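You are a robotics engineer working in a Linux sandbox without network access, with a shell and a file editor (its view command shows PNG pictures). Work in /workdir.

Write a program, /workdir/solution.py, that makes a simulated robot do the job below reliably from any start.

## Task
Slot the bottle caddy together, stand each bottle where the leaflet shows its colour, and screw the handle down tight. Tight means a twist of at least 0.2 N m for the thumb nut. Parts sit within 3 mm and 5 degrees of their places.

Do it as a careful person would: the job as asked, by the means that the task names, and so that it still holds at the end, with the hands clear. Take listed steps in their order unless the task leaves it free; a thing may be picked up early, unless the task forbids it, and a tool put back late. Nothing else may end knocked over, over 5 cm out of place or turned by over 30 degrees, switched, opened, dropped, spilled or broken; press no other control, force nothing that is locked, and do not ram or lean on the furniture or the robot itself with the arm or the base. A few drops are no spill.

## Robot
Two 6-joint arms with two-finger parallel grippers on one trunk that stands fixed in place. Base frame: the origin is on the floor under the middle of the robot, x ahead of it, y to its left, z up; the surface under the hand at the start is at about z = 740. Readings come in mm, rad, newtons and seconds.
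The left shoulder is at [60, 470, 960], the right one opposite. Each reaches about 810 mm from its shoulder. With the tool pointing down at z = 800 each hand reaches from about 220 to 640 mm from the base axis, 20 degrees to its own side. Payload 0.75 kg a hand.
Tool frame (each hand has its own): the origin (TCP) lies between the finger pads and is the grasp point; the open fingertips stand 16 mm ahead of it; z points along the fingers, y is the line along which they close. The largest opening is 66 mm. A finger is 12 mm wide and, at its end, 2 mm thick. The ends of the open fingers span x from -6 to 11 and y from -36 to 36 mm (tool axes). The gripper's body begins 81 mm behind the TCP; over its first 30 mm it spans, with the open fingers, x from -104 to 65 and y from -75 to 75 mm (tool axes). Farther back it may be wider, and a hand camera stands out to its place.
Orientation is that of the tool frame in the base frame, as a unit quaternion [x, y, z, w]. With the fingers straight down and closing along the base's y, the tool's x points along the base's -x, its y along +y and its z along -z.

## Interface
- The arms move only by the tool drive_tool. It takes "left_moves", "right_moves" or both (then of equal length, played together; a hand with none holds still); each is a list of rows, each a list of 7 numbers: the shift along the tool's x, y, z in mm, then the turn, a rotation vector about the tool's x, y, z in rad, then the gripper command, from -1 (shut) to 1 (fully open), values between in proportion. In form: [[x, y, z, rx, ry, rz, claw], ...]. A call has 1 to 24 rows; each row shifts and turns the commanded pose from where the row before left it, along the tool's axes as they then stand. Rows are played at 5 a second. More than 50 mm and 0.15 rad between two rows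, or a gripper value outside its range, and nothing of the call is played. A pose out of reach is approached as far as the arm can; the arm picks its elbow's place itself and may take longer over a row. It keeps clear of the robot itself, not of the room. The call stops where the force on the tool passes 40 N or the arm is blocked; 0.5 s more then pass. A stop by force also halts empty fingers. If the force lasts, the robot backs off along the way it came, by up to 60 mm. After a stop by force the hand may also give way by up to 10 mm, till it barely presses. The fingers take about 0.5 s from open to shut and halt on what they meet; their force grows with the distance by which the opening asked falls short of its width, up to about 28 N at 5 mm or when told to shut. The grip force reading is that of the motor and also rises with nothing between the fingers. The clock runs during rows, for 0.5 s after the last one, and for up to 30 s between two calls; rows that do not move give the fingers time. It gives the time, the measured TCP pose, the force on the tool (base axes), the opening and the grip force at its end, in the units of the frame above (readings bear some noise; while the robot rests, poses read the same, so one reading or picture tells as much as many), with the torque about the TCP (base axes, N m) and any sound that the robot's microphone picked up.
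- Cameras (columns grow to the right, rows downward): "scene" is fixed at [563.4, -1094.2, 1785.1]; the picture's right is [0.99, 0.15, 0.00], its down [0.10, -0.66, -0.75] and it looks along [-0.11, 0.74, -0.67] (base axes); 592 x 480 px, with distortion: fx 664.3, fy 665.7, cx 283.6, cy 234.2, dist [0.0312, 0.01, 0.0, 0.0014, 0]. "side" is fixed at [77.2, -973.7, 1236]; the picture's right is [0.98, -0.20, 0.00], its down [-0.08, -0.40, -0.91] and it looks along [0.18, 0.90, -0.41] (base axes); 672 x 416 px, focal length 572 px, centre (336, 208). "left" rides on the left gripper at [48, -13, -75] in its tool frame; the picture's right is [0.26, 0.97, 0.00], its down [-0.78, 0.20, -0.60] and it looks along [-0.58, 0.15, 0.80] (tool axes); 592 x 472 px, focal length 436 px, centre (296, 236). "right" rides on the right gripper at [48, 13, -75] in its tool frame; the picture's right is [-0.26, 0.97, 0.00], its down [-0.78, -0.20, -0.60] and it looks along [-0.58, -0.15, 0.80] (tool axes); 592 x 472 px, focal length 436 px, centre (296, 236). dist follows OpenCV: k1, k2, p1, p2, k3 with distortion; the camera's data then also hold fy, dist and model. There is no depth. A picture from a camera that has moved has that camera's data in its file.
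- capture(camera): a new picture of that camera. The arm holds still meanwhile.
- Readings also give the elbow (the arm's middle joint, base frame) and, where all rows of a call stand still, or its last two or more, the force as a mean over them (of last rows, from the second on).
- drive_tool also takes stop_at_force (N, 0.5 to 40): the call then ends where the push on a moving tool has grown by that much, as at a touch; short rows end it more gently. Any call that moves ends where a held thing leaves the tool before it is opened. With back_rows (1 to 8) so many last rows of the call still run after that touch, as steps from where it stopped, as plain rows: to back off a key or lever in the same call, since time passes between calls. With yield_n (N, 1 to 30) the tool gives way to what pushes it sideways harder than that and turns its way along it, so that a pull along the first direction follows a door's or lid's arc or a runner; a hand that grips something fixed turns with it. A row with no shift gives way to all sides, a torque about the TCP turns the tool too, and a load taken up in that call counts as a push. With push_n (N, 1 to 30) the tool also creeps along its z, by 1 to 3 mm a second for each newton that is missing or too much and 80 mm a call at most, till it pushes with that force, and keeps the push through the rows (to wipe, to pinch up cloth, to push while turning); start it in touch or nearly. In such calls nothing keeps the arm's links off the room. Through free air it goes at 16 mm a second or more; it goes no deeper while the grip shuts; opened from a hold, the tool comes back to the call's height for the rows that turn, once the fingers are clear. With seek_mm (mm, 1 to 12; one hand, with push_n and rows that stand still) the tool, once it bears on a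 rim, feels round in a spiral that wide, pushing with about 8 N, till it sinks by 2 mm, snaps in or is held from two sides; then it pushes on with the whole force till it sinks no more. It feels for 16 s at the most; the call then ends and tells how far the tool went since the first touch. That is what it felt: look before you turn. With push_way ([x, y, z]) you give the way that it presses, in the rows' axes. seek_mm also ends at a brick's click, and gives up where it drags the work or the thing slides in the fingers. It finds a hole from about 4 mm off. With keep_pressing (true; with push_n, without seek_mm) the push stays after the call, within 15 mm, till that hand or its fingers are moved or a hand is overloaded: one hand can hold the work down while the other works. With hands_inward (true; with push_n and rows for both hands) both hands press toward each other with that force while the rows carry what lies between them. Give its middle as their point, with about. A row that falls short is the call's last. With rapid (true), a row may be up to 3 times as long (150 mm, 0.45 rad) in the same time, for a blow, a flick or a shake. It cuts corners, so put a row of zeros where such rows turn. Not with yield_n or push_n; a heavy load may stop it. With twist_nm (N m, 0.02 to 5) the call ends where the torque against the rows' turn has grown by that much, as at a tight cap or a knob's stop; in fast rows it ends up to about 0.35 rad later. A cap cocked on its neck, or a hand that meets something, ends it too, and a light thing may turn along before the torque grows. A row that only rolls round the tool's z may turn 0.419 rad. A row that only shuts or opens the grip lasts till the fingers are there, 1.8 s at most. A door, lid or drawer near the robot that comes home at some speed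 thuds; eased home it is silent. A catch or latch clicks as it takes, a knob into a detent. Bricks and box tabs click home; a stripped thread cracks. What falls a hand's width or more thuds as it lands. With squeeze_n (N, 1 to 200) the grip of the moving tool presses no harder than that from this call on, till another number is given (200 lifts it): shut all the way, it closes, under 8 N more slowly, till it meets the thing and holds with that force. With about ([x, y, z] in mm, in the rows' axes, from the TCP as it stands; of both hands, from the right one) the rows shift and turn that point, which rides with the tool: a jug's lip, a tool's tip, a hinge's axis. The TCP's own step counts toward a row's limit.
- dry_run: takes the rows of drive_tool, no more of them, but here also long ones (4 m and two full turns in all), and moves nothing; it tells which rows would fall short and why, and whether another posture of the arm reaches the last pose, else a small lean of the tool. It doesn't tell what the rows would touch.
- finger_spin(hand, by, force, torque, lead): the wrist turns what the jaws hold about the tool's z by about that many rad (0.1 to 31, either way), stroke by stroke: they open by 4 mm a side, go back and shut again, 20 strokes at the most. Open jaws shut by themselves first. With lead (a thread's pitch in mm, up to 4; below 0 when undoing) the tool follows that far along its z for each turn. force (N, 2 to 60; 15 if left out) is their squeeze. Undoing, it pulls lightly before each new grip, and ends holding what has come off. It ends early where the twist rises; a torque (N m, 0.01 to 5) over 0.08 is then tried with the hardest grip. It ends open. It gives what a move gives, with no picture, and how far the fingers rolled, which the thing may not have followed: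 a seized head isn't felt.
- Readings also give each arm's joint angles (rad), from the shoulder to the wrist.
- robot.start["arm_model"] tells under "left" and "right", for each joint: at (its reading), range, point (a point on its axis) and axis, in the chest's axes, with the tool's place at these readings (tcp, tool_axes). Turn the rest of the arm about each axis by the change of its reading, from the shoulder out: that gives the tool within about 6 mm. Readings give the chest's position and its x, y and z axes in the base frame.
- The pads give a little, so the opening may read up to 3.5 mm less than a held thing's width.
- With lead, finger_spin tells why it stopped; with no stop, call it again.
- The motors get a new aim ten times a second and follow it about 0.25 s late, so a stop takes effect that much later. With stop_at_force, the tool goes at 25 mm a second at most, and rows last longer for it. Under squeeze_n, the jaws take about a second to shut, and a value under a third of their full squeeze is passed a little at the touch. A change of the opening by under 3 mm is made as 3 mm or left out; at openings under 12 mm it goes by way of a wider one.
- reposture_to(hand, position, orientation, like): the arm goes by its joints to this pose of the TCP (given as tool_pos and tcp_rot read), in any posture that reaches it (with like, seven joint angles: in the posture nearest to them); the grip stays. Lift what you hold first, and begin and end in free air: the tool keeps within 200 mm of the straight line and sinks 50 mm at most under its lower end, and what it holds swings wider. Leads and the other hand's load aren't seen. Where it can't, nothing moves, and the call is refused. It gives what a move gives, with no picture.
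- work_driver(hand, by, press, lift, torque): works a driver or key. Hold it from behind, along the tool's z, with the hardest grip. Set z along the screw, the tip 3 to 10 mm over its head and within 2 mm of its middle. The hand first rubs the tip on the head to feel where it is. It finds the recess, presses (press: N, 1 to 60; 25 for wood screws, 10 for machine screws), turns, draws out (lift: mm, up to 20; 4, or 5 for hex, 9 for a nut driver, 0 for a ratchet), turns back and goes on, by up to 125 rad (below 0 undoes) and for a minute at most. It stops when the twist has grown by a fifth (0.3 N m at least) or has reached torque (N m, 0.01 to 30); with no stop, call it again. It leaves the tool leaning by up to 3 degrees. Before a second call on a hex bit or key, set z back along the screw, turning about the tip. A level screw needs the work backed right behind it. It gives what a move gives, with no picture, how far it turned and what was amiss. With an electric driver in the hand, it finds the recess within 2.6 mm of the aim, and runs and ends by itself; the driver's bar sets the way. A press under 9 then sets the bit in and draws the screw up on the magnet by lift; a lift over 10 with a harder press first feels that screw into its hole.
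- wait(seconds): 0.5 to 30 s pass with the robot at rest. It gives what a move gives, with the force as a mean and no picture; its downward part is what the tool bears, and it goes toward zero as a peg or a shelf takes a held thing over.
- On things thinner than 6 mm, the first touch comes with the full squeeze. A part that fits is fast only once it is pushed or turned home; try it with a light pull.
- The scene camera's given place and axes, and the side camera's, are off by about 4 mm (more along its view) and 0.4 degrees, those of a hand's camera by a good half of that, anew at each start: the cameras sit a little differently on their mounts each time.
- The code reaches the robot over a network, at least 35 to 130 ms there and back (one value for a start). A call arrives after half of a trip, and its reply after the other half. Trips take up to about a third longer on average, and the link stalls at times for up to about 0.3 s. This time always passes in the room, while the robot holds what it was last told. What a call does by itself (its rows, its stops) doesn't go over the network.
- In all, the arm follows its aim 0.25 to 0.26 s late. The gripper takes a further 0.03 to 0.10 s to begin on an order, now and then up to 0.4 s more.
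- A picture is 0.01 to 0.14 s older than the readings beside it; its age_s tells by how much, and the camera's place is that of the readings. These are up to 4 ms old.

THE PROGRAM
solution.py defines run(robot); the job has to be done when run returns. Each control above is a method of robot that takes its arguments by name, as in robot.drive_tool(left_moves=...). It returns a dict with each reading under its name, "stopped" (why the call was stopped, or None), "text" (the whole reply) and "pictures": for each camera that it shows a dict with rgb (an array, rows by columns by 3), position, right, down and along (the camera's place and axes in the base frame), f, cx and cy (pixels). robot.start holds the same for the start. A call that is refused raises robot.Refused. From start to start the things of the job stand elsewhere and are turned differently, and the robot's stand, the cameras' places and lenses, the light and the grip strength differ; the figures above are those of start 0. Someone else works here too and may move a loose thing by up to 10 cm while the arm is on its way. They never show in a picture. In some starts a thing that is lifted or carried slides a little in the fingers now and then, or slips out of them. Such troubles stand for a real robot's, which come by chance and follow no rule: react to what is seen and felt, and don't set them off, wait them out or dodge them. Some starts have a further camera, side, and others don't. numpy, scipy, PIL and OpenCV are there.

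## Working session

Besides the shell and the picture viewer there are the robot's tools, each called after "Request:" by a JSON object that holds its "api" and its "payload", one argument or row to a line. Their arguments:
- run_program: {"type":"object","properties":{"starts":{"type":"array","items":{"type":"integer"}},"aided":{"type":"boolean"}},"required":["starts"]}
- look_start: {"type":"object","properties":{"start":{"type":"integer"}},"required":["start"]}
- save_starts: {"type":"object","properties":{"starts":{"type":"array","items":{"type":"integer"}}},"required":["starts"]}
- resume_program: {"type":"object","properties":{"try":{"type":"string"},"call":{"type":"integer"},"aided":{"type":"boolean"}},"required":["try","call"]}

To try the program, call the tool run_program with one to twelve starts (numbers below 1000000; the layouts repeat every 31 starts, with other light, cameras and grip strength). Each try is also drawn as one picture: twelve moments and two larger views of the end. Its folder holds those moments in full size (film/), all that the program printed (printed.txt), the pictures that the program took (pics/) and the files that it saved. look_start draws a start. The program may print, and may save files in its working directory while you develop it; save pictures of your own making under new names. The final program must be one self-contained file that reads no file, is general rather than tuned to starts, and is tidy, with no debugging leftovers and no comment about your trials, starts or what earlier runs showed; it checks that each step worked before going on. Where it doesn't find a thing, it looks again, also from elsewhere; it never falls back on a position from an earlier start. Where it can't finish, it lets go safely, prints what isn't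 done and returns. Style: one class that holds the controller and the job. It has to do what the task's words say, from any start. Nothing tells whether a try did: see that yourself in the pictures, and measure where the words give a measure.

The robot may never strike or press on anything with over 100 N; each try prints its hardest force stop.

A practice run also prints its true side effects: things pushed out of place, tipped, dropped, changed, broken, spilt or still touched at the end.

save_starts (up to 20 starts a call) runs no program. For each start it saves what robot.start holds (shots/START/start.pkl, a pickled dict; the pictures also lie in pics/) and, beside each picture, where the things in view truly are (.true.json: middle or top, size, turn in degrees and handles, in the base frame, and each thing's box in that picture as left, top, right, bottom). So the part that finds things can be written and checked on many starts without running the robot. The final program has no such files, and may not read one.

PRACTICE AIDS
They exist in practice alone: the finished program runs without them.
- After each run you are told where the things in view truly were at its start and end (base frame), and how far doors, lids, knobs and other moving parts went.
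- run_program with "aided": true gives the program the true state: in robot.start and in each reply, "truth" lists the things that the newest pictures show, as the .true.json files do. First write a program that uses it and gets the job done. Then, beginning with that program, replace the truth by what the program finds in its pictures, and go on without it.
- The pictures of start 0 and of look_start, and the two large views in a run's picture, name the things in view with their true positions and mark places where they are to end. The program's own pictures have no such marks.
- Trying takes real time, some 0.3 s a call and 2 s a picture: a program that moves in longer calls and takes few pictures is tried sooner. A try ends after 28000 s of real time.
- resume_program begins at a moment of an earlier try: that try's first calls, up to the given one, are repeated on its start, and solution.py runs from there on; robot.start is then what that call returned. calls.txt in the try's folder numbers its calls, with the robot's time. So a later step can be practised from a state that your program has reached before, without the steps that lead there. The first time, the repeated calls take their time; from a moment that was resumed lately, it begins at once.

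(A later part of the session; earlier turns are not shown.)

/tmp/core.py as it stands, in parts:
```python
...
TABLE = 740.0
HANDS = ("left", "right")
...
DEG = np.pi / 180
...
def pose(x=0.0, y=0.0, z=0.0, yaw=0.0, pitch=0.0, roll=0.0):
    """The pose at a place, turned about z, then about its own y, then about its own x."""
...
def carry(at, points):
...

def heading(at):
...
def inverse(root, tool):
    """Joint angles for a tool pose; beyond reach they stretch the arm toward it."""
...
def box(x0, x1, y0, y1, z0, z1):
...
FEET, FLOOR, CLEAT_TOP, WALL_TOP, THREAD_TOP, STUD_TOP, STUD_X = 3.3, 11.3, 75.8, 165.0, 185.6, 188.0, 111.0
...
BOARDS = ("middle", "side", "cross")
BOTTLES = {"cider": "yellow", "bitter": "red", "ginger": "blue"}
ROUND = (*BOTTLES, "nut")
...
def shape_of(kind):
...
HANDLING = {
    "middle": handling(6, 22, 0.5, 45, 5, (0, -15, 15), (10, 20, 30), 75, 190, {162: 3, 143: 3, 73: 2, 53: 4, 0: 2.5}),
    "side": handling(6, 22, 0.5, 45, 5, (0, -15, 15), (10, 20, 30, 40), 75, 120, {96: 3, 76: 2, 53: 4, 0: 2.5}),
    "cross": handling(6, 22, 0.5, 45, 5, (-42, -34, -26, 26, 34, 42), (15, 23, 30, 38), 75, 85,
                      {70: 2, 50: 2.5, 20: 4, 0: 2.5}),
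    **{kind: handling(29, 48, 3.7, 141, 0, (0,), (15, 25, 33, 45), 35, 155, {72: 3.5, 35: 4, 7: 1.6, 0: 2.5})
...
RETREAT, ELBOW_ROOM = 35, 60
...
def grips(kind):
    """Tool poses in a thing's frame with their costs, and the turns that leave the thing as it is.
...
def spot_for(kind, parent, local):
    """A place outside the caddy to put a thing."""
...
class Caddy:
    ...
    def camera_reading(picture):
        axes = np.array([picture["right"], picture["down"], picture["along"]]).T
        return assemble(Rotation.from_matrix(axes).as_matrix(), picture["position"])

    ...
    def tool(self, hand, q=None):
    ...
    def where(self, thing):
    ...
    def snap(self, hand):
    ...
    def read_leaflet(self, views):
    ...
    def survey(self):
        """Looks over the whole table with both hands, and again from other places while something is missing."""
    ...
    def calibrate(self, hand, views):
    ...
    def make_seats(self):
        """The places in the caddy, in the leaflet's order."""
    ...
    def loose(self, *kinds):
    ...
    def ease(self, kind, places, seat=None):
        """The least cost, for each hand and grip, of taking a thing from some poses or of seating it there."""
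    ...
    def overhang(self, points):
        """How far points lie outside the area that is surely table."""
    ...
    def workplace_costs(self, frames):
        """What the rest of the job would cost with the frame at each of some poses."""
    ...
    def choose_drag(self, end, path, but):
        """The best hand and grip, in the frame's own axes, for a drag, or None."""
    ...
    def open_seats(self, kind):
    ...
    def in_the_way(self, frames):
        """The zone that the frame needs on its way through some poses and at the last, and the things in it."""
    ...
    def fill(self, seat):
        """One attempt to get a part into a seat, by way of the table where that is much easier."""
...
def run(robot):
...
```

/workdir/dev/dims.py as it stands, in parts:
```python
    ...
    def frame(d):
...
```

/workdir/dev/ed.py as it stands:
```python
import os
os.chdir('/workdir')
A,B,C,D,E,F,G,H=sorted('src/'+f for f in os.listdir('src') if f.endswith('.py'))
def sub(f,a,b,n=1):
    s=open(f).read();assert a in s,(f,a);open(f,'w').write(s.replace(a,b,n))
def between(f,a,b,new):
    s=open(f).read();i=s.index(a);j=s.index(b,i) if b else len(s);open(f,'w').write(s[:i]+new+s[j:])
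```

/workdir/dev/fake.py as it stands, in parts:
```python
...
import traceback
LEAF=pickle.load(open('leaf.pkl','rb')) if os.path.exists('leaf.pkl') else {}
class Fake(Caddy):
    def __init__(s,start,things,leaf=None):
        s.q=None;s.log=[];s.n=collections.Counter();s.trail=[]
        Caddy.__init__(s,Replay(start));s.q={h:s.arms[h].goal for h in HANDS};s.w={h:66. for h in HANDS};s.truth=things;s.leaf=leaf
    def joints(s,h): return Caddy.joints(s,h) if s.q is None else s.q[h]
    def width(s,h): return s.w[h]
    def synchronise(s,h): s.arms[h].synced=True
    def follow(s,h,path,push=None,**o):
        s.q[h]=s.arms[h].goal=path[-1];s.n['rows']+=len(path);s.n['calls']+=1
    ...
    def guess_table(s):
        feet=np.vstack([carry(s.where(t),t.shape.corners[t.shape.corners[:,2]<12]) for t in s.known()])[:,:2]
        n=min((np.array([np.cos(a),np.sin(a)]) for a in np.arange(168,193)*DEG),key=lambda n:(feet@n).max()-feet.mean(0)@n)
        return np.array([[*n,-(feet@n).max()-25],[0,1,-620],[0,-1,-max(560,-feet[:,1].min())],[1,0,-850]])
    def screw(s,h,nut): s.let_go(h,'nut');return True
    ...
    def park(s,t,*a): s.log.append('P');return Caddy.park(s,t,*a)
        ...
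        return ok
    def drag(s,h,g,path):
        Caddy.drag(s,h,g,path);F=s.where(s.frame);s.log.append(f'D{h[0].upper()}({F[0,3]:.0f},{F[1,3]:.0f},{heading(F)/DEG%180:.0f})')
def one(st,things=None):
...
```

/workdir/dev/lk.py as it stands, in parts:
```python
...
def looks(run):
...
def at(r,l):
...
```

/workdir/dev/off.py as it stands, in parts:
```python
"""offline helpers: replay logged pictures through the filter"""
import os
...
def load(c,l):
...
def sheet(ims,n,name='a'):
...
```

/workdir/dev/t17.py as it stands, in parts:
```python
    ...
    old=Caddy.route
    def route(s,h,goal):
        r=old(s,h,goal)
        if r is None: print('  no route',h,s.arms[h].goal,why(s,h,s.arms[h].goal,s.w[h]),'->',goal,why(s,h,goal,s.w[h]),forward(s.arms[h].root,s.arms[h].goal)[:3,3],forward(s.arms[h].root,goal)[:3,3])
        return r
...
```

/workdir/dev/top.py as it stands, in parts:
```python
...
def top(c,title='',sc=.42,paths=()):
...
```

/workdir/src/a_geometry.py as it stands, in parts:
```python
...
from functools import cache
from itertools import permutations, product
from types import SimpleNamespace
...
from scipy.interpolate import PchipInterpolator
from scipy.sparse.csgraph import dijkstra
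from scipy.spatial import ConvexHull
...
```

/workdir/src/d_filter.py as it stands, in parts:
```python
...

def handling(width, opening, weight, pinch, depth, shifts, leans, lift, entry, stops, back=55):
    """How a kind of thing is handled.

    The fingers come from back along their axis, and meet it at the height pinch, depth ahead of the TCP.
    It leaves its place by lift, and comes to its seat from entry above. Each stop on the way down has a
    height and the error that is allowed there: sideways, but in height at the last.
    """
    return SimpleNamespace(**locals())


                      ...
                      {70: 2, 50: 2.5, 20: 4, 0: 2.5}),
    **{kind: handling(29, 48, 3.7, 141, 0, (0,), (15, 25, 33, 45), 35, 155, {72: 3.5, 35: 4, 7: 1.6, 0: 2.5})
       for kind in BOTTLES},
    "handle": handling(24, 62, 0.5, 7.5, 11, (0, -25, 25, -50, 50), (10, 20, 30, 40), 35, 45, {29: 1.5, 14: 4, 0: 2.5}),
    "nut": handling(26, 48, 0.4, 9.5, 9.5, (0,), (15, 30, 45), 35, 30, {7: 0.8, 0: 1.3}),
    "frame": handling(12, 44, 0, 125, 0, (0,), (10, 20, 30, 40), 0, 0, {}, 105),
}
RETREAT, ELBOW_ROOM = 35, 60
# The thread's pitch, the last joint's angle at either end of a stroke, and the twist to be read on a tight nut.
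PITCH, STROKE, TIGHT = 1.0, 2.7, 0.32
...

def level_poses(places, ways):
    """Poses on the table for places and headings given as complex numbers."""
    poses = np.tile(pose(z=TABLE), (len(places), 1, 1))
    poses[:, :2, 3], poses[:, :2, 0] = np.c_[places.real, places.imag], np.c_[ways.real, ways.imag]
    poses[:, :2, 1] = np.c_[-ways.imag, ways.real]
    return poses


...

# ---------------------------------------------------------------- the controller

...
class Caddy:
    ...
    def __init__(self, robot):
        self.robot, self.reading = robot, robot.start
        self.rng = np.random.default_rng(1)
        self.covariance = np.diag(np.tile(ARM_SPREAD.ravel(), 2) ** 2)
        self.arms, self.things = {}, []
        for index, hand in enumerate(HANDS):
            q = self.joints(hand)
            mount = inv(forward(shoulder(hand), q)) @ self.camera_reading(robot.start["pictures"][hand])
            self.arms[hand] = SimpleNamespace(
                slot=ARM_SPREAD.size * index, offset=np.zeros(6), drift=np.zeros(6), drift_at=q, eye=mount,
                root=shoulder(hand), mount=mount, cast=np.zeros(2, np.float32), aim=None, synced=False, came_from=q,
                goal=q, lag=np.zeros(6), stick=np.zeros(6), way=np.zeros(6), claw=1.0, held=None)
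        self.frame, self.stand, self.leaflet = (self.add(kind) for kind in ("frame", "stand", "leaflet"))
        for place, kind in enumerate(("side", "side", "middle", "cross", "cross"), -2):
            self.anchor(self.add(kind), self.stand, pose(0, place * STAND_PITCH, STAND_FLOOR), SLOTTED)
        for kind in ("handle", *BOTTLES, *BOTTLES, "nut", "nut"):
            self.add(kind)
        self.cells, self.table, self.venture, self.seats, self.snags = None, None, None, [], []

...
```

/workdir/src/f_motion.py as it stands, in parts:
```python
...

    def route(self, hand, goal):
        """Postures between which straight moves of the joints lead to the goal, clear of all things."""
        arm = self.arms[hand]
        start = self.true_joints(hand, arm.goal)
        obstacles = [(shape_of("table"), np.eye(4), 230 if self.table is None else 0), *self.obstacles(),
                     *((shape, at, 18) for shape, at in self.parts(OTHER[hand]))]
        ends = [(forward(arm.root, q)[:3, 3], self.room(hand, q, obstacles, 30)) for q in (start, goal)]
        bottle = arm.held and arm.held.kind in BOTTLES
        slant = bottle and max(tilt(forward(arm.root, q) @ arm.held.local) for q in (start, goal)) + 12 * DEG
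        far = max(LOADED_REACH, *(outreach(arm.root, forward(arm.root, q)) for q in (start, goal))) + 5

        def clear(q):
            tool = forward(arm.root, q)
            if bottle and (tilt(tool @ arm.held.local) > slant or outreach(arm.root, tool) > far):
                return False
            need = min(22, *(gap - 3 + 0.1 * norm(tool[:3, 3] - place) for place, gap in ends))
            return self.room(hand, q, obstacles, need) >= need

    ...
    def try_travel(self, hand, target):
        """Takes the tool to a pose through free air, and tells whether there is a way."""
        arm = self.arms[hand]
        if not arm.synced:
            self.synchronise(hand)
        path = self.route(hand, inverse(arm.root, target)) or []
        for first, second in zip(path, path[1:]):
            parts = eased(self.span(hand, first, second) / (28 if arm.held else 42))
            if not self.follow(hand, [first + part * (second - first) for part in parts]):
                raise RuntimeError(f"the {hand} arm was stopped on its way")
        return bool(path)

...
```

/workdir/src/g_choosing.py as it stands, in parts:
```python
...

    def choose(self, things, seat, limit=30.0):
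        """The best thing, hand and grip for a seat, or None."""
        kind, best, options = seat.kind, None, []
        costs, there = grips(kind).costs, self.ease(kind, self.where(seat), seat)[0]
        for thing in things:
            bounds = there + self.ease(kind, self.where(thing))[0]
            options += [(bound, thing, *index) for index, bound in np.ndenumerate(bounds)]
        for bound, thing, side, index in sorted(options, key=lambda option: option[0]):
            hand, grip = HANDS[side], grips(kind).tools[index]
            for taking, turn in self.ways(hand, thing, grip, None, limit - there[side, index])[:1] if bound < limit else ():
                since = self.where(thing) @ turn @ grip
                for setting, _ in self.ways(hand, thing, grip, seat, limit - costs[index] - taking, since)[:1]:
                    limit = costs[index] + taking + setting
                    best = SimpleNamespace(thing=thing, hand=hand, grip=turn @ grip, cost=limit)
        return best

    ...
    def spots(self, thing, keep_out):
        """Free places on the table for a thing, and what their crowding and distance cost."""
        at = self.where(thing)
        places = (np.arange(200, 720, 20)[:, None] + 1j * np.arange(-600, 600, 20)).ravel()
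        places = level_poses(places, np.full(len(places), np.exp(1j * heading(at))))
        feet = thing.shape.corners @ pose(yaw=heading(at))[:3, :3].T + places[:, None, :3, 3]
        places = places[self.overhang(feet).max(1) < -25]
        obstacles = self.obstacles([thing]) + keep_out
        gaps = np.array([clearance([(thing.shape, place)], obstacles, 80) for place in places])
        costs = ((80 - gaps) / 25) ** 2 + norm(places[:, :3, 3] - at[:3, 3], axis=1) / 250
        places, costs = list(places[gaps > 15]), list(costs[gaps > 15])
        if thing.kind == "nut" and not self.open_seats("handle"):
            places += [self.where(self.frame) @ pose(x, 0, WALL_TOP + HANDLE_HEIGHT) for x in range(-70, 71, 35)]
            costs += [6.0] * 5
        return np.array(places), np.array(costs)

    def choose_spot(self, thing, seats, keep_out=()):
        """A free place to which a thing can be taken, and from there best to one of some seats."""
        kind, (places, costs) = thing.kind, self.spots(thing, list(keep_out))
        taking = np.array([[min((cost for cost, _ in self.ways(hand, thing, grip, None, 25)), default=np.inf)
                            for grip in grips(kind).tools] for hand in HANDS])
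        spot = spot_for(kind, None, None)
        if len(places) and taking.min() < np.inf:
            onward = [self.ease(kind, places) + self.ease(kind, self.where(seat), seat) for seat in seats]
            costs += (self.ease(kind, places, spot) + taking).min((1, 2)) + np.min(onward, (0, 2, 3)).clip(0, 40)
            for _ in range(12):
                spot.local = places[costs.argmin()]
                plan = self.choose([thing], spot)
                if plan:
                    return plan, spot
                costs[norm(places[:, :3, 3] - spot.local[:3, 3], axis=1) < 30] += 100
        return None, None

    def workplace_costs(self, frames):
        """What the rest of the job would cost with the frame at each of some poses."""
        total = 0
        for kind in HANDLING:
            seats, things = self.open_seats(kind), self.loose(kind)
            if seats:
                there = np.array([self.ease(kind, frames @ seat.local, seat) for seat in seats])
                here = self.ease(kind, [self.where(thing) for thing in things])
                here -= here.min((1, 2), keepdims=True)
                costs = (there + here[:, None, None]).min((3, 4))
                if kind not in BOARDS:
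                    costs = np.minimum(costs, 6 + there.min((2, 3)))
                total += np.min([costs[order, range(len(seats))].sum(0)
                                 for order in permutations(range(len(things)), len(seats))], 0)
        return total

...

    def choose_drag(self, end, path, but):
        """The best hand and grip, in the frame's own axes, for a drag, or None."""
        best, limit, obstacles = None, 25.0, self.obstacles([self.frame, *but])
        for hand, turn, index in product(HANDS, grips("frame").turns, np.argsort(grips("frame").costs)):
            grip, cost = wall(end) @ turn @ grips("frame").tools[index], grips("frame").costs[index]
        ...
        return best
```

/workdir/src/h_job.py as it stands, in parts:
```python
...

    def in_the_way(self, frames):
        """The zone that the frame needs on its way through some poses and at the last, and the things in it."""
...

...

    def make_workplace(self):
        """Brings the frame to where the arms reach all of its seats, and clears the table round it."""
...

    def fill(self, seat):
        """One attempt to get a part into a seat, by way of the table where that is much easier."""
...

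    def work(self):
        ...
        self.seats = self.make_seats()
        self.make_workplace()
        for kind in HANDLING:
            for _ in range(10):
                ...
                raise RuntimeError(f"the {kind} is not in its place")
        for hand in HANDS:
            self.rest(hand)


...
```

View /workdir/view/a.png

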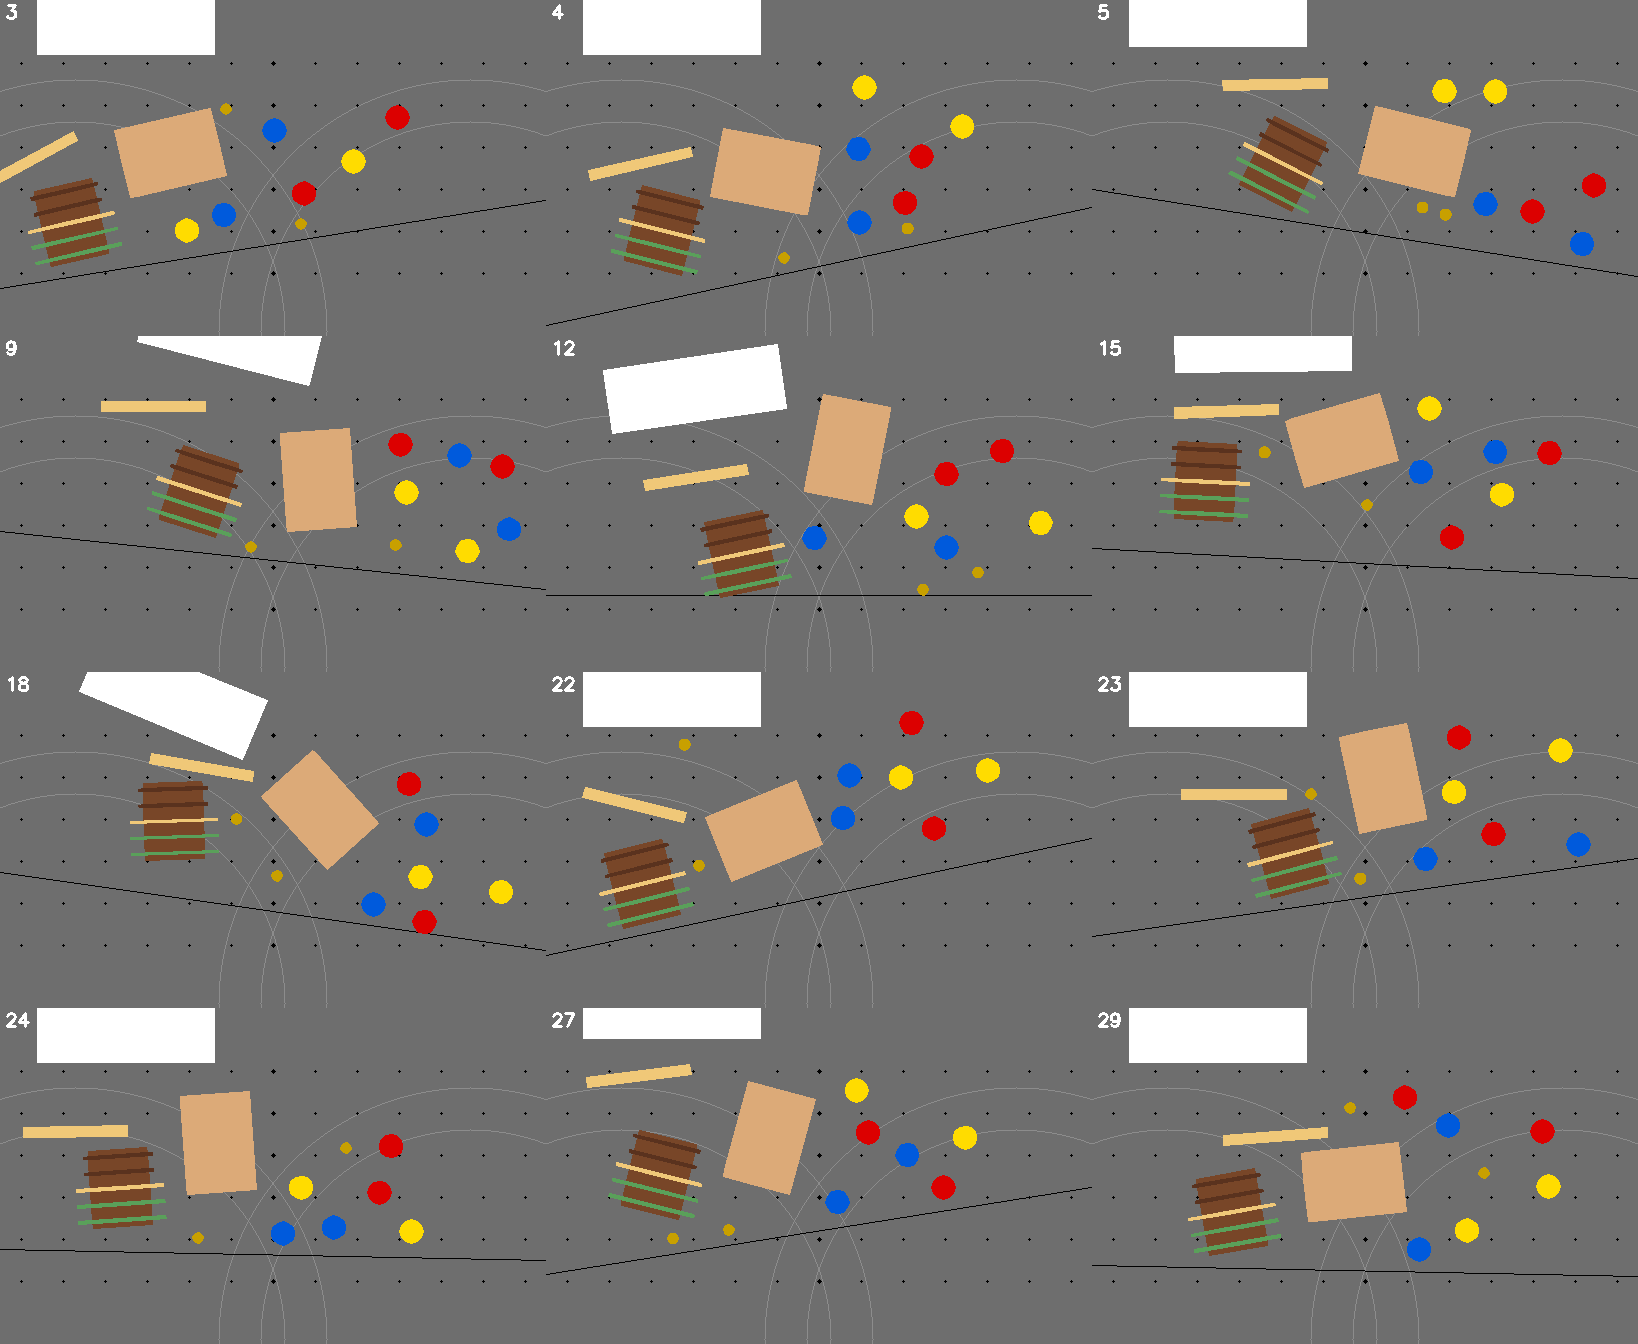

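```bash
cd /workdir/dev && cat > t18.py <<'EOF'
from off import *
LEAF=pickle.load(open('leaf.pkl','rb'))
def px(p,P):
    R=np.array([p['right'],p['down'],p['along']]);c=(P-p['position'])@R.T
    K=np.array([[p['f'],0,p['cx']],[0,p.get('fy',p['f']),p['cy']],[0,0,1.]])
    return cv2.projectPoints(c.reshape(-1,3),np.zeros(3),np.zeros(3),K,np.array(p.get('dist',[0]*5),float))[0].reshape(P.shape[:-1]+(2,)).astype(np.float32)
out={};ims=[]
for st in range(31):
    p=pickle.load(open(f'/workdir/shots/{st}/start.pkl','rb'))['pictures']['scene']
    X,Y=np.meshgrid(np.arange(1000,50,-3.),np.arange(750,-750,-3.),indexing='ij')
    o=cv2.remap(p['rgb'],px(p,np.dstack([X,Y,X*0+740])),None,cv2.INTER_LINEAR);L=np.log(o.astype(np.float32)+4)
    best=[];y=np.arange(-480,480,6.)
    for a in np.arange(-16,16.1,.5):
        for x0 in range(190,380,3):
            x=x0+y*np.tan(a*DEG);g=lambda d:cv2.remap(L,np.c_[(750-y)/3,(1000-x-d)/3][None].astype(np.float32),None,1)[0]
            best.append((np.minimum(norm(g(5)-g(-5),axis=1),.15).mean()+x0*2e-5,a,x0))
    s,a,x0=max(best);n=np.array([-np.cos(a*DEG),np.sin(a*DEG)]);out[st]=[*n,-n[0]*x0]
    t=LEAF[st][1][0] if st in LEAF else None
    print(st,a,x0,round(s,2),'' if t is None else f'[{np.degrees(np.arcsin(t[1])):.0f} {-t[2]/t[0]:.0f}]',end='; ')
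    o=o[:,:,::-1].copy();cv2.line(o,(90,int((1000-x0-480*np.tan(a*DEG))/3)),(410,int((1000-x0+480*np.tan(a*DEG))/3)),(0,0,255));cv2.putText(o,str(st),(5,25),0,.9,(255,255,255),2)
    if st not in LEAF: ims.append(cv2.resize(o,None,fx=.7,fy=.7,interpolation=cv2.INTER_AREA))
pickle.dump(out,open('front.pkl','wb'));sheet(ims,4)
EOF
./py t18.py
```

```text
0 1.0 223 0.15 ; 1 -4.5 247 0.15 ; 2 -5.5 229 0.15 ; 3 -13.0 262 0.15 ; 4 -7.0 214 0.15 ; 5 14.0 277 0.15 ; 6 2.0 280 0.15 ; 7 14.0 190 0.13 ; 8 0.5 244 0.15 ; 9 5.5 301 0.15 [6 314]; 10 0.0 196 0.13 [8 300]; 11 -3.0 271 0.15 [-3 268]; 12 0.0 217 0.15 [0 232]; 13 -4.0 211 0.14 [10 224]; 14 -4.5 280 0.15 [-3 289]; 15 3.5 298 0.16 [3 309]; 16 7.5 247 0.13 [7 243]; 17 -7.0 379 0.14 [-4 227]; 18 0.0 274 0.15 [8 279]; 19 0.0 217 0.15 [0 240]; 20 4.0 247 0.15 [3 255]; 21 -1.0 238 0.15 ; 22 -14.5 328 0.15 ; 23 -5.0 280 0.15 ; 24 -2.5 226 0.13 ; 25 -1.5 193 0.15 ; 26 12.0 262 0.13 ; 27 1.5 262 0.12 ; 28 14.0 232 0.15 ; 29 -1.0 226 0.15 ; 30 -1.5 238 0.15 ; 
```

View /workdir/view/a.png

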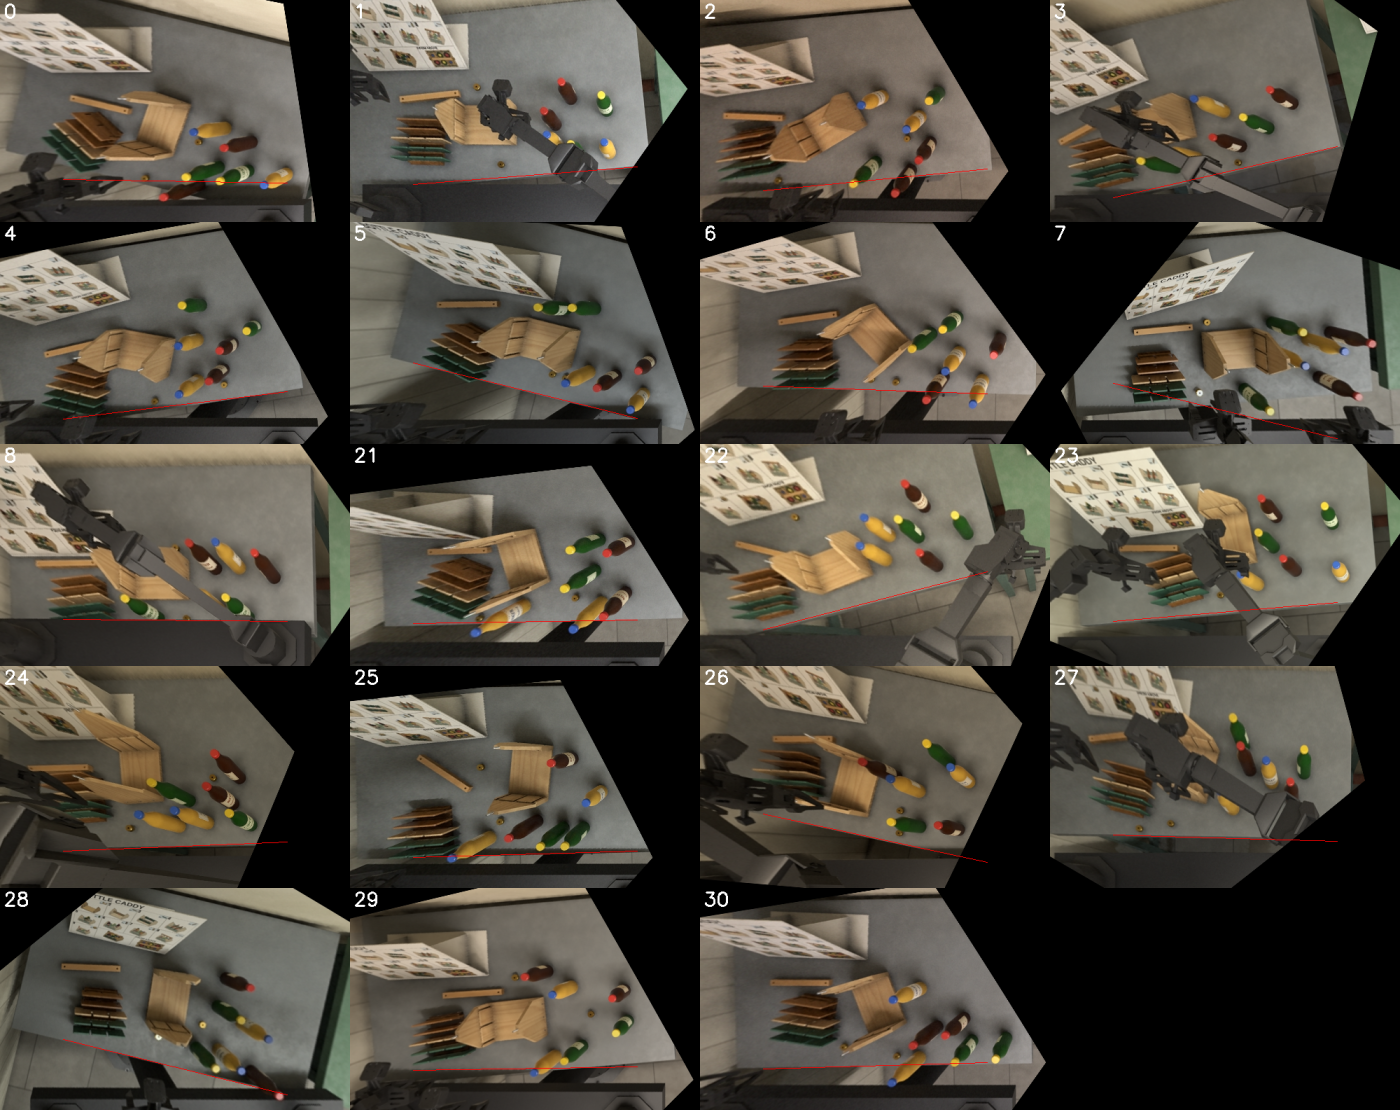

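```bash
cd /workdir/dev && cat tab.py lk.py | head -60; ls keep/015_start40; python - <<'EOF'
import pickle
L=pickle.load(open('leaf.pkl','rb'));print({k:len(v) for k,v in L.items()}); print(L[9][1])
EOF
```

```text
from lk import *
from s1 import report
def resurvey(run):
    r,L=looks(run);c=at(r,L[0]);c.snags=[];V=[]
    for t in c.things: t.home=None
    for l in L:
        c.reading=at(r,l).reading;v=c.snap(l['hand']);v.rgb=r.pic['rgb'];V.append(v)
    for h in HANDS: c.calibrate(h,[v for v in V if v.hand==h])
    c.interpret(V);return c,V
if __name__=='__main__':
  ims=[];LEAF={}
  for st in range(40,52):
    c,V=resurvey(f'015_start{st}');pass
    X,Y=np.meshgrid(np.arange(900,100,-4),np.arange(800,-800,-4),indexing='ij');P=np.c_[X.ravel(),Y.ravel(),np.full(X.size,TABLE)]
    tot=np.zeros((len(P),2));n=np.zeros(len(P))
    for v in V:
        back=inv(c.camera(v));seen=in_sight(v,P,back,[(o,back@p,m+2) for o,p,m in c.scenery(v)]);px=project(v,carry(back,P))
        for k in (0,1): tot[:,k]+=seen*(lookup(cv2.blur(v.chroma[...,k].astype(np.float32),(5,5)),px)-c.arms[v.hand].cast[k])
        n+=seen
    ch=tot/np.maximum(n,1)[:,None];im=np.clip(128+600*np.c_[ch[:,1],0*n,ch[:,0]],0,255)*(n>0)[:,None];im=im.reshape(*X.shape,3).astype(np.uint8).copy()
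    c.table=c.table_outline(V);LEAF[st%31]=(c.leaflet.local,c.table);im[(np.abs(c.overhang(P))<2).reshape(X.shape)]=(0,255,0)
    cv2.putText(im,str(st%31),(5,20),0,.7,(255,255,255),2);ims.append(im);pass
  sheet(ims,3);pickle.dump(LEAF,open('leaf.pkl','wb'))
from off import *
exec(open('/workdir/dev/dbg.py').read());np.set_printoptions(precision=2)
class Stub:
    Refused=KeyError
    def capture(s,camera): return {'pictures':{camera:s.pic}}
def looks(run):
    f=open((glob.glob(f'/workdir/runs/{run}*/looks.pkl')+glob.glob(f'/workdir/dev/keep/{run}*/looks.pkl'))[0],'rb');out=[]
    try:
        while 1: out.append(pickle.load(f))
    except (EOFError,pickle.UnpicklingError): pass
    r=Stub();r.start=out[0];return r,out[1:]
def at(r,l):
    c=Caddy(r);thaw(c,l['state'] if isinstance(l,dict) else open(l,'rb').read())
    if isinstance(l,dict): r.pic={**l['pic'],'rgb':cv2.imdecode(l['pic']['rgb'],1)}
    return c
def show(r,l,sc=1,learn=True):
    c=at(r,l);v=c.look(l['hand']) if learn else c.snap(l['hand']);v.rgb=r.pic['rgb']
    return c,draw(v,[x for x in (c.compare(v,t) for t in c.known() if t.kind!='leaflet') if x],sc)
looks.pkl
{9: 2, 10: 2, 11: 2, 12: 2, 13: 2, 14: 2, 15: 2, 16: 2, 17: 2, 18: 2, 19: 2, 20: 2}
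[[-9.94521895e-01  1.04528463e-01  3.12609895e+02]
 [-1.04528463e-01 -9.94521895e-01 -6.74674917e+02]
 [ 9.94521895e-01 -1.04528463e-01 -9.92407757e+02]
 [ 1.04528463e-01  9.94521895e-01 -5.70315014e+02]]
```

```bash
cd /workdir/dev && cat > /tmp/t.py <<'EOF'
from lk import *
for st in range(40,52):
    r,L=looks(f'015_start{st}');c=at(r,L[0]);V=[]
    for l in L:
        if l['hand']=='left': c.reading=at(r,l).reading;V.append(c.snap(l['hand']))
    c.calibrate('left',V);c.read_leaflet(V);print(st%31,c.cells and ''.join(x[0] for x in c.cells),end='; ')
EOF
./py /tmp/t.py
```

```text
9 byrryb; 10 None; 11 byrryb; 12 byrryb; 13 byrryb; 14 None; 15 byrryb; 16 byrryb; 17 byrryb; 18 byrryb; 19 byrryb; 20 byrryb; 
```

```bash
cd /workdir/dev && cp -r ../src /workdir/dev/src_bak1 && cat > /tmp/e.py <<'EOF'
from ed import *
sub(A,'from scipy.sparse','from scipy.ndimage import map_coordinates\nfrom scipy.sparse')
between(D,'def level_poses','# ---------------------------------------------------------------- the controller','''# ---------------------------------------------------------------- dragging the frame

# Places and headings on the table are complex numbers here. A chart has a value for each frame of this lattice.
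SPACING, TURNING = 20, 10 * DEG
PLACES, WAYS = np.broadcast_arrays((np.arange(270, 660, SPACING)[:, None] + 1j * np.arange(-240, 320, SPACING))[..., None],
                                   np.exp(1j * np.arange(0, np.pi, TURNING)))
PULLS = np.outer((25, 45, 70, 100, 135, 180), np.exp(1j * np.arange(0, 360, 15) * DEG)).ravel()


def level_poses(places, ways):
    places, ways = (np.ravel(each) for each in np.broadcast_arrays(places, ways))
    poses = np.tile(pose(z=TABLE), (len(places), 1, 1))
    poses[:, :2, 3], poses[:, :2, 0] = np.c_[places.real, places.imag], np.c_[ways.real, ways.imag]
    poses[:, :2, 1] = np.c_[-ways.imag, ways.real]
    return poses


def level(at):
    return complex(*at[:2, 3]), np.exp(1j * heading(at))


def wall(end):
    return pose(end * STUD_X, yaw=np.pi / 2)


def dragged(places, ways, pulls):
    """Where frames get to when the wall that they head for is pulled along; the far feet trail."""
    turned = pulls / np.abs(pulls) * np.exp(2j * np.arctan(np.tan(np.angle(ways / pulls) / 2) * np.exp(-np.abs(pulls) / 240)))
    return places + STUD_X * (ways - turned) + pulls, turned


def charted(chart, places, ways):
    """A chart's values between its frames; it repeats in heading."""
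    places = (np.atleast_1d(places) - PLACES.flat[0]) / SPACING
    index = np.broadcast_arrays(places.real.clip(0, chart.shape[0] - 1), places.imag.clip(0, chart.shape[1] - 1),
                                np.angle(ways) / TURNING)
    return map_coordinates(chart, index, order=1, mode="grid-wrap")


def pull_costs(terrain, places, ways):
    """What each pull costs, from charts of the hazards and of each hand's effort to hold the wall."""
    stages = [(places, ways), *(dragged(places, ways, PULLS * part) for part in (1 / 3, 2 / 3, 1))]
    hazards = [charted(terrain.hazards, *stage) for stage in stages]
    effort = np.min([charted(chart, *stages[0]) + charted(chart, *stages[-1]) for chart in terrain.holds], 0) / 2
    return 3 + np.abs(PULLS) / 100 + effort + (np.max(hazards[1:], 0) - hazards[0]).clip(0)


def prospects(terrain, staying):
    """The chart of the least cost of dragging the frame on and then staying, from that of staying."""
    usable = (np.min(terrain.holds, 0) < 40) & (np.tile(terrain.hazards, 2) < 80)
    places, ways = np.tile(PLACES, 2)[usable][:, None], np.dstack([WAYS, -WAYS])[usable][:, None]
    batches = list(zip(np.array_split(places, 10), np.array_split(ways, 10)))
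    costs, chart, going = [pull_costs(terrain, *batch) for batch in batches], staying, np.full(usable.shape, np.inf)
    for _ in range(5):
        going[usable] = np.hstack([(cost + charted(chart, *dragged(*batch, PULLS))).min(1) for cost, batch in zip(costs, batches)])
        chart = np.min([staying, *np.dsplit(going, 2)], 0)
    return chart


def drags(terrain, staying, chart, at):
    """The drags from a pose that are worth while, the best first: each an end, and the poses on the way."""
    place, way = level(at)
    ways = way * np.array([[-1], [1]])
    totals = pull_costs(terrain, place, ways) + charted(chart, *dragged(place, ways, PULLS))
    for side, index in zip(*np.unravel_index(np.argsort(totals, None), totals.shape)):
        if totals[side, index] > charted(staying, place, way)[0] - 1:
            return
        end, (places, turned) = 2 * side - 1, dragged(place, ways[side], PULLS[index] * np.linspace(1e-6, 1, 13))
        yield end, level_poses(places, end * turned)


''')
between(G,'    def workplace_costs','    def choose_drag','''    def workplace_costs(self, frames, kinds):
        """What it would cost to fill the open seats of some kinds with the frame at each of some poses."""
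        total = np.zeros(len(frames))
        for kind in filter(self.open_seats, kinds):
            seats, things = self.open_seats(kind), self.loose(kind)
            there = np.array([self.ease(kind, frames @ seat.local, seat) for seat in seats])
            here = self.ease(kind, [self.where(thing) for thing in things])
            here -= here.min((1, 2), keepdims=True)
            costs = np.minimum((there + here[:, None, None]).min((3, 4)), HANDLING[kind].relay + there.min((2, 3)))
            total += np.min([costs[order, range(len(seats))].sum(0)
                             for order in permutations(range(len(things)), len(seats))], 0)
        return total

    def berth_gaps(self, thing, frames):
        """The signed distance from a thing to the frame at each of some poses."""
        points = carry(self.where(thing), thing.shape.feelers[::4])
        beyond = np.abs((points[points[:, 2] < TABLE + 200, :2] - frames[:, None, :2, 3]) @ frames[:, :2, :2]) - [117, 82]
        return (norm(beyond.clip(0), axis=2) + beyond.max(2).clip(None, 0)).min(1)

    def terrain(self):
        """Charts of what it costs to pass a place with the frame, to clear it for work, and to hold a wall there."""
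        frames = level_poses(PLACES, WAYS)
        feet = np.c_[box(-100, 100, -65, 65, 0, 0)[:4], np.ones(4)]
        brink, fixed, clutter, clearing = self.overhang(feet @ frames.swapaxes(1, 2)).max(1).clip(0), 1, 0, 0
        for thing in self.loose("stand", "leaflet", *BOARDS):
            fixed = np.minimum(fixed, self.berth_gaps(thing, frames) / (50 if thing is self.leaflet else 25))
        for thing in self.loose(*ROUND, "handle"):
            gaps, cost = self.berth_gaps(thing, frames), min(1.5 + self.taking(thing).min() / 2, 25)
            clutter += cost * ((35 - gaps) / 20).clip(0, 1)
            clearing += cost * ((ELBOW_ROOM + 10 - gaps) / 20).clip(0, 1) * (thing.kind in BOTTLES)
        hazards = brink + (4 - 4 * fixed) ** 2
        clearing += hazards + ((325 - frames[:, 0, 3]).clip(0) / 8) ** 2
        hazards = np.pad((hazards + clutter).reshape(PLACES.shape)[1:-1, 1:-1], ((1, 1), (1, 1), (0, 0)), constant_values=100)
        holds = [(self.ease("frame", frames @ wall(end)) + grips("frame").costs / 2).min(2).T for end in (1, -1)]
        return SimpleNamespace(hazards=hazards, clearing=clearing.reshape(PLACES.shape),
                               holds=np.concatenate(np.reshape(holds, (2, 2, *PLACES.shape)), 3))

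    def stage_charts(self, terrain):
        """For each stage that is still to do, the charts of doing it where the frame is, and of dragging it first."""
        charts, chart, free = [], 0, terrain.hazards < 80
        for kinds in reversed(STAGES):
            if any(map(self.open_seats, kinds)):
                work = np.full(PLACES.shape, 300.0)
                work[free] = np.hstack([self.workplace_costs(frames, kinds)
                                        for frames in np.array_split(level_poses(PLACES[free], WAYS[free]), 10)])
                staying = work.clip(0, 300) + terrain.clearing + chart
                chart = prospects(terrain, staying)
                charts.insert(0, (staying, chart))
        return charts

''')
sub(G,'''        places = level_poses(places, np.full(len(places), np.exp(1j * heading(at))))
''','''        places = level_poses(places, level(at)[1])
''')
sub(G,'''    def choose(self, things''','''    def taking(self, thing):
        """What it costs to take a thing from among the others, for each hand and grip."""
        return grips(thing.kind).costs + [[min((cost for cost, _ in self.ways(hand, thing, grip, None, 25)), default=np.inf)
                                           for grip in grips(thing.kind).tools] for hand in HANDS]

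    def choose(self, things''')
between(G,'''        taking = np.array([[min''','''        if len(places) and''','''        taking, spot = self.taking(thing) - grips(kind).costs, spot_for(kind, None, None)
''')
sub(G,'self.ease(kind, places) + self.ease(kind, self.where(seat), seat) for seat in seats','self.ease(kind, places) + self.ease(kind, self.site @ seat.local, seat) for seat in seats')
sub(D,'entry, stops, back=55):','entry, stops, relay=np.inf, back=55):')
sub(D,'''but in height at the last.
''','''but in height at the last.
    To pass it from hand to hand by way of the table costs relay.
''')
sub(D,'7: 1.6, 0: 2.5})','7: 1.6, 0: 2.5}, 15)')
sub(D,'14: 4, 0: 2.5})','14: 4, 0: 2.5}, 15)')
sub(D,'0: 1.3})','0: 1.3}, 6)')
sub(D,'{}, 105)','{}, back=105)')
sub(D,'RETREAT, ELBOW_ROOM = 35, 60\n','STAGES = (BOARDS, (*BOTTLES, "handle", "nut"))\nRETREAT, ELBOW_ROOM = 35, 60\n')
sub(D,'self.cells, self.table, self.venture, self.seats, self.snags = None, None, None, [], []','self.cells = self.table = self.site = self.venture = None\n        self.seats, self.snags = [], []')
between(H,'    def in_the_way','    def drag(','''    def in_the_way(self, frames, sites):
        """The zone that the frame needs on its way through some poses and at some sites, and the things in it."""
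        zone = [(shape_of("berth"), at, gap) for poses, gap in ((frames, 25), (sites, ELBOW_ROOM + 10)) for at in poses]
        things = []
        for thing in self.loose(*BOTTLES) + self.loose("handle", "nut"):
            gaps, need = self.berth_gaps(thing, frames), ELBOW_ROOM * (thing.kind in BOTTLES)
            if gaps.min() < min(gaps[0] - 3, 20) or self.berth_gaps(thing, sites).min() < need:
                things.append(thing)
        return zone, things

''')
between(H,'    def make_workplace','    def fill(','''    def foresee(self, terrain, charts, frames):
        """The poses through which the frame will go on from some first ones, and those at which it will be worked on."""
        frames, sites = list(frames), []
        for stage in charts:
            for _ in range(5):
                for _, path in islice(drags(terrain, *stage, frames[-1]), 1):
                    frames.extend(path[2::2])
            sites.append(frames[-1])
        return np.array(frames), np.array(sites)

    def make_workplace(self):
        """Brings the frame to where the arms reach the seats that are next to be filled, and clears the table round it."""
        terrain = self.terrain()
        charts = self.stage_charts(terrain)
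        for _ in range(8):
            for end, path in islice(drags(terrain, *charts[0], self.where(self.frame)), 40):
                frames, sites = self.foresee(terrain, charts, path[::2])
                zone, things = self.in_the_way(frames, sites)
                hold, self.site = self.choose_drag(end, path, things), sites[-1]
                if hold:
                    for thing in things:
                        self.park(thing, self.open_seats(thing.kind), zone)
                    self.drag(*hold, path)
                    break
            else:
                break
        frames, sites = self.foresee(terrain, charts[1:], [self.where(self.frame)])
        sites = np.array([frames[0], *sites])
        (zone, things), self.site = self.in_the_way(frames, sites), sites[-1]
        for thing in things:
            self.park(thing, self.open_seats(thing.kind), zone)

''')
between(H,'        self.make_workplace()\n        for kind in HANDLING:','        for hand in HANDS:\n            self.rest','''        for kind in HANDLING:
            if any(kind == kinds[0] for kinds in STAGES):
                self.make_workplace()
            for _ in range(10):
                seats = self.open_seats(kind)
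                if seats:
                    self.fill(max(seats, key=lambda seat: self.where(seat)[0, 3]))
            if self.open_seats(kind):
                raise RuntimeError(f"the {kind} is not in its place")
''')
sub(F,'def route(self, hand, goal):','def route(self, hand, goal, berth):')
sub(F,'''clear of all things."""''','''clear of all things.

        Away from its ends the route keeps the given berth.
        """''')
sub(F,'need = min(22, *(gap - 3 + 0.1 * norm(tool[:3, 3] - place) for place, gap in ends))','need = min(berth, *(gap - 3 + (berth / 70) ** 2 * norm(tool[:3, 3] - place) for place, gap in ends))')
sub(F,'        path = self.route(hand, inverse(arm.root, target)) or []\n','        goal = inverse(arm.root, target)\n        path = self.route(hand, goal, 22) or self.route(hand, goal, 10) or []\n')
sub('dev/fake.py','''        return np.array([[*n,-(feet@n).max()-25],''','''        return np.array([np.array(FRONT[s.layout])+[0,0,12],''')
sub('dev/fake.py','class Fake(Caddy):',"FRONT=pickle.load(open('front.pkl','rb'));FRONT[7]=[-1,0,215];FRONT[25]=[-1,0,215]\nclass Fake(Caddy):")
sub('dev/fake.py','s.q=None;','s.layout=start;s.q=None;')
sub('dev/t17.py','def route(s,h,goal):\n        r=old(s,h,goal)','def route(s,h,goal,b):\n        r=old(s,h,goal,b)')
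EOF
./py /tmp/e.py; cat > /tmp/t.py <<'EOF'
from fake import *
import cProfile,pstats,resource
cProfile.run('one(9)','/tmp/p');pstats.Stats('/tmp/p').sort_stats('cumtime').print_stats('core',14);print(resource.getrusage(0).ru_maxrss)
EOF
./py /tmp/t.py | cut -c1-400
```

```text
Traceback (most recent call last):
  File "/tmp/t.py", line 3, in <module>
    cProfile.run('one(9)','/tmp/p');pstats.Stats('/tmp/p').sort_stats('cumtime').print_stats('core',14);print(resource.getrusage(0).ru_maxrss)
    ~~~~~~~~~~~~^^^^^^^^^^^^^^^^^^^
  File "<string>", line 1, in <module>
  File "/workdir/dev/fake.py", line 40, in one
    try: c.work()
         ~~~~~~^^
  File "/tmp/core.py", line 1928, in work
    self.make_workplace()
    ~~~~~~~~~~~~~~~~~~~^^
  File "/tmp/core.py", line 1889, in make_workplace
    for end, path in islice(drags(terrain, *charts[0], self.where(self.frame)), 40):
                     ^^^^^^
NameError: name 'islice' is not defined. Did you mean: 'slice'?
```

```bash
cd /workdir/dev && sed -i 's/from itertools import permutations/from itertools import islice, permutations/' ../src/a_geometry.py && ./py /tmp/t.py | cut -c1-400
```

```text
9 15s (508,-108,4) P cidR0:0 P nutR15:2 DR(477,-53,162) P nutR15:2 DR(437,-35,160) DR(427,-20,165) DR(412,-28,170) DR(427,-20,165) DR(412,-28,170) DR(427,-20,165) DR(412,-28,170) midL30:16 sidL10:6  FAIL no hand can take a side board to its place @fill
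Sun Jan  3 21:28:36 2027    /tmp/p

         8808925 function calls (8804575 primitive calls) in 15.413 seconds

   Ordered by: cumulative time
   List reduced from 564 to 301 due to restriction <'core'>
   List reduced from 301 to 14 due to restriction <14>

   ncalls  tottime  percall  cumtime  percall filename:lineno(function)
        1    0.000    0.000   15.250   15.250 /tmp/core.py:1923(work)
        1    0.000    0.000   13.126   13.126 /tmp/core.py:1884(make_workplace)
    18908    3.354    0.000    8.563    0.000 /tmp/core.py:393(clearance)
        3    0.000    0.000    6.277    2.092 /tmp/core.py:1828(park)
        3    0.000    0.000    4.646    1.549 /tmp/core.py:1542(choose_spot)
     6901    0.033    0.000    4.333    0.001 /tmp/core.py:1308(room)
       21    0.001    0.000    4.282    0.204 /tmp/core.py:1383(try_travel)
       22    0.118    0.005    4.263    0.194 /tmp/core.py:1332(route)
        3    0.008    0.003    3.982    1.327 /tmp/core.py:1526(spots)
     5050    0.015    0.000    3.453    0.001 /tmp/core.py:1346(clear)
      558    0.011    0.000    3.166    0.006 /tmp/core.py:1353(passable)
     4824    0.016    0.000    2.929    0.001 /tmp/core.py:1355(<genexpr>)
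       16    0.000    0.000    2.791    0.174 /tmp/core.py:1396(travel)
       13    0.000    0.000    2.754    0.212 /tmp/core.py:1633(take_hold)


229212
```

```bash
cd /workdir/dev && cat > t19.py <<'EOF'
from t17 import *
import top
st=int(sys.argv[1]);c=Fake(st,TRUTH[st],LEAF.get(st));c.survey();c.seats=c.make_seats()
if len(sys.argv)>2: x,y,a=eval(sys.argv[2]);c.frame.local=pose(x,y,740,a*DEG)
T=c.terrain();C=c.stage_charts(T);at=c.where(c.frame);P=[]
f=lambda F:f'({F[0,3]:.0f},{F[1,3]:.0f},{heading(F)/DEG%180:.0f})'
for stay,chart in C:
    k=np.argsort(stay,None)[:400:60];print('best sites',[(f(level_poses(PLACES.flat[i],WAYS.flat[i])[0]),round(stay.flat[i])) for i in k])
    for _ in range(7):
        print(f(at),'stay',charted(stay,*level(at)),'V',charted(chart,*level(at)),'haz',charted(T.hazards,*level(at)),end=' ')
        d=list(islice(drags(T,stay,chart,at),1))
        if not d: print();break
        end,path=d[0];h=c.choose_drag(end,path,c.loose(*ROUND));p,w=level(at);at=path[-1];P.append(at)
        print('end',end,'holds',[charted(x,p,end*w) for x in T.holds],h and h[0])
sheet([top.top(c,str(st),.7,P)],1)
EOF
./py t19.py 9; ./py t19.py 9 "427,-20,165"
```

```text
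best sites [('(390,-40,80)', 82), ('(390,0,150)', 126), ('(310,-80,90)', 161), ('(350,-40,130)', 279), ('(410,-160,120)', 337), ('(430,-160,150)', 340), ('(470,-220,130)', 341)]
(508,-108,4) stay [348.21] V [106.7] haz [0.] end 1 holds [array([3.22]), array([0.])] right
(477,-53,162) stay [346.55] V [101.79] haz [1.4] end 1 holds [array([0.59]), array([0.1])] right
(437,-35,160) stay [151.78] V [98.25] haz [3.26] end -1 holds [array([529.68]), array([1.09])] right
(427,-20,165) stay [94.79] V [92.21] haz [6.2] end 1 holds [array([0.04]), array([0.1])] right
(412,-28,170) stay [126.24] V [88.44] haz [7.88] end 1 holds [array([0.05]), array([0.01])] right
(427,-20,165) stay [94.79] V [92.21] haz [6.2] end 1 holds [array([0.04]), array([0.1])] right
(412,-28,170) stay [126.24] V [88.44] haz [7.88] end 1 holds [array([0.05]), array([0.01])] right
best sites [('(370,-220,90)', 33), ('(430,-220,100)', 37), ('(430,-200,90)', 39), ('(410,-160,150)', 41), ('(390,-220,50)', 46), ('(390,-80,110)', 52), ('(390,-200,30)', 59)]
(427,-20,165) stay [304.59] V [46.18] haz [6.2] end -1 holds [array([328.52]), array([1.45])] right
(463,-143,130) stay [47.67] V [40.38] haz [1.54] end -1 holds [array([1701.98]), array([0.06])] right
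(381,-207,89) stay [33.52] V [33.52] haz [3.1] 
best sites [('(390,-40,80)', 82), ('(310,-100,80)', 149), ('(450,-20,150)', 304), ('(410,-220,110)', 338), ('(430,-200,130)', 340), ('(470,-220,130)', 341), ('(450,-220,170)', 342)]
(427,-20,165) stay [94.51] V [91.92] haz [29.51] end 1 holds [array([0.04]), array([0.1])] right
(411,-28,170) stay [125.96] V [88.03] haz [31.31] end 1 holds [array([0.05]), array([0.])] right
(427,-20,165) stay [94.51] V [91.92] haz [29.51] end 1 holds [array([0.04]), array([0.1])] right
(411,-28,170) stay [125.96] V [88.03] haz [31.31] end 1 holds [array([0.05]), array([0.])] right
(427,-20,165) stay [94.51] V [91.92] haz [29.51] end 1 holds [array([0.04]), array([0.1])] right
(411,-28,170) stay [125.96] V [88.03] haz [31.31] end 1 holds [array([0.05]), array([0.])] right
(427,-20,165) stay [94.51] V [91.92] haz [29.51] end 1 holds [array([0.04]), array([0.1])] right
best sites [('(370,-220,90)', 33), ('(430,-220,100)', 37), ('(430,-200,90)', 39), ('(410,-160,150)', 41), ('(390,-220,50)', 46), ('(390,-80,110)', 52), ('(390,-200,30)', 59)]
(411,-28,170) stay [306.31] V [46.05] haz [31.31] end 1 holds [array([0.05]), array([0.])] right
(405,-103,22) stay [303.43] V [41.47] haz [17.31] end 1 holds [array([1.65]), array([0.])] right
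(443,-201,63) stay [102.86] V [38.14] haz [3.1] end -1 holds [array([87.06]), array([0.91])] right
(385,-213,85) stay [33.52] V [33.52] haz [3.1] 
```

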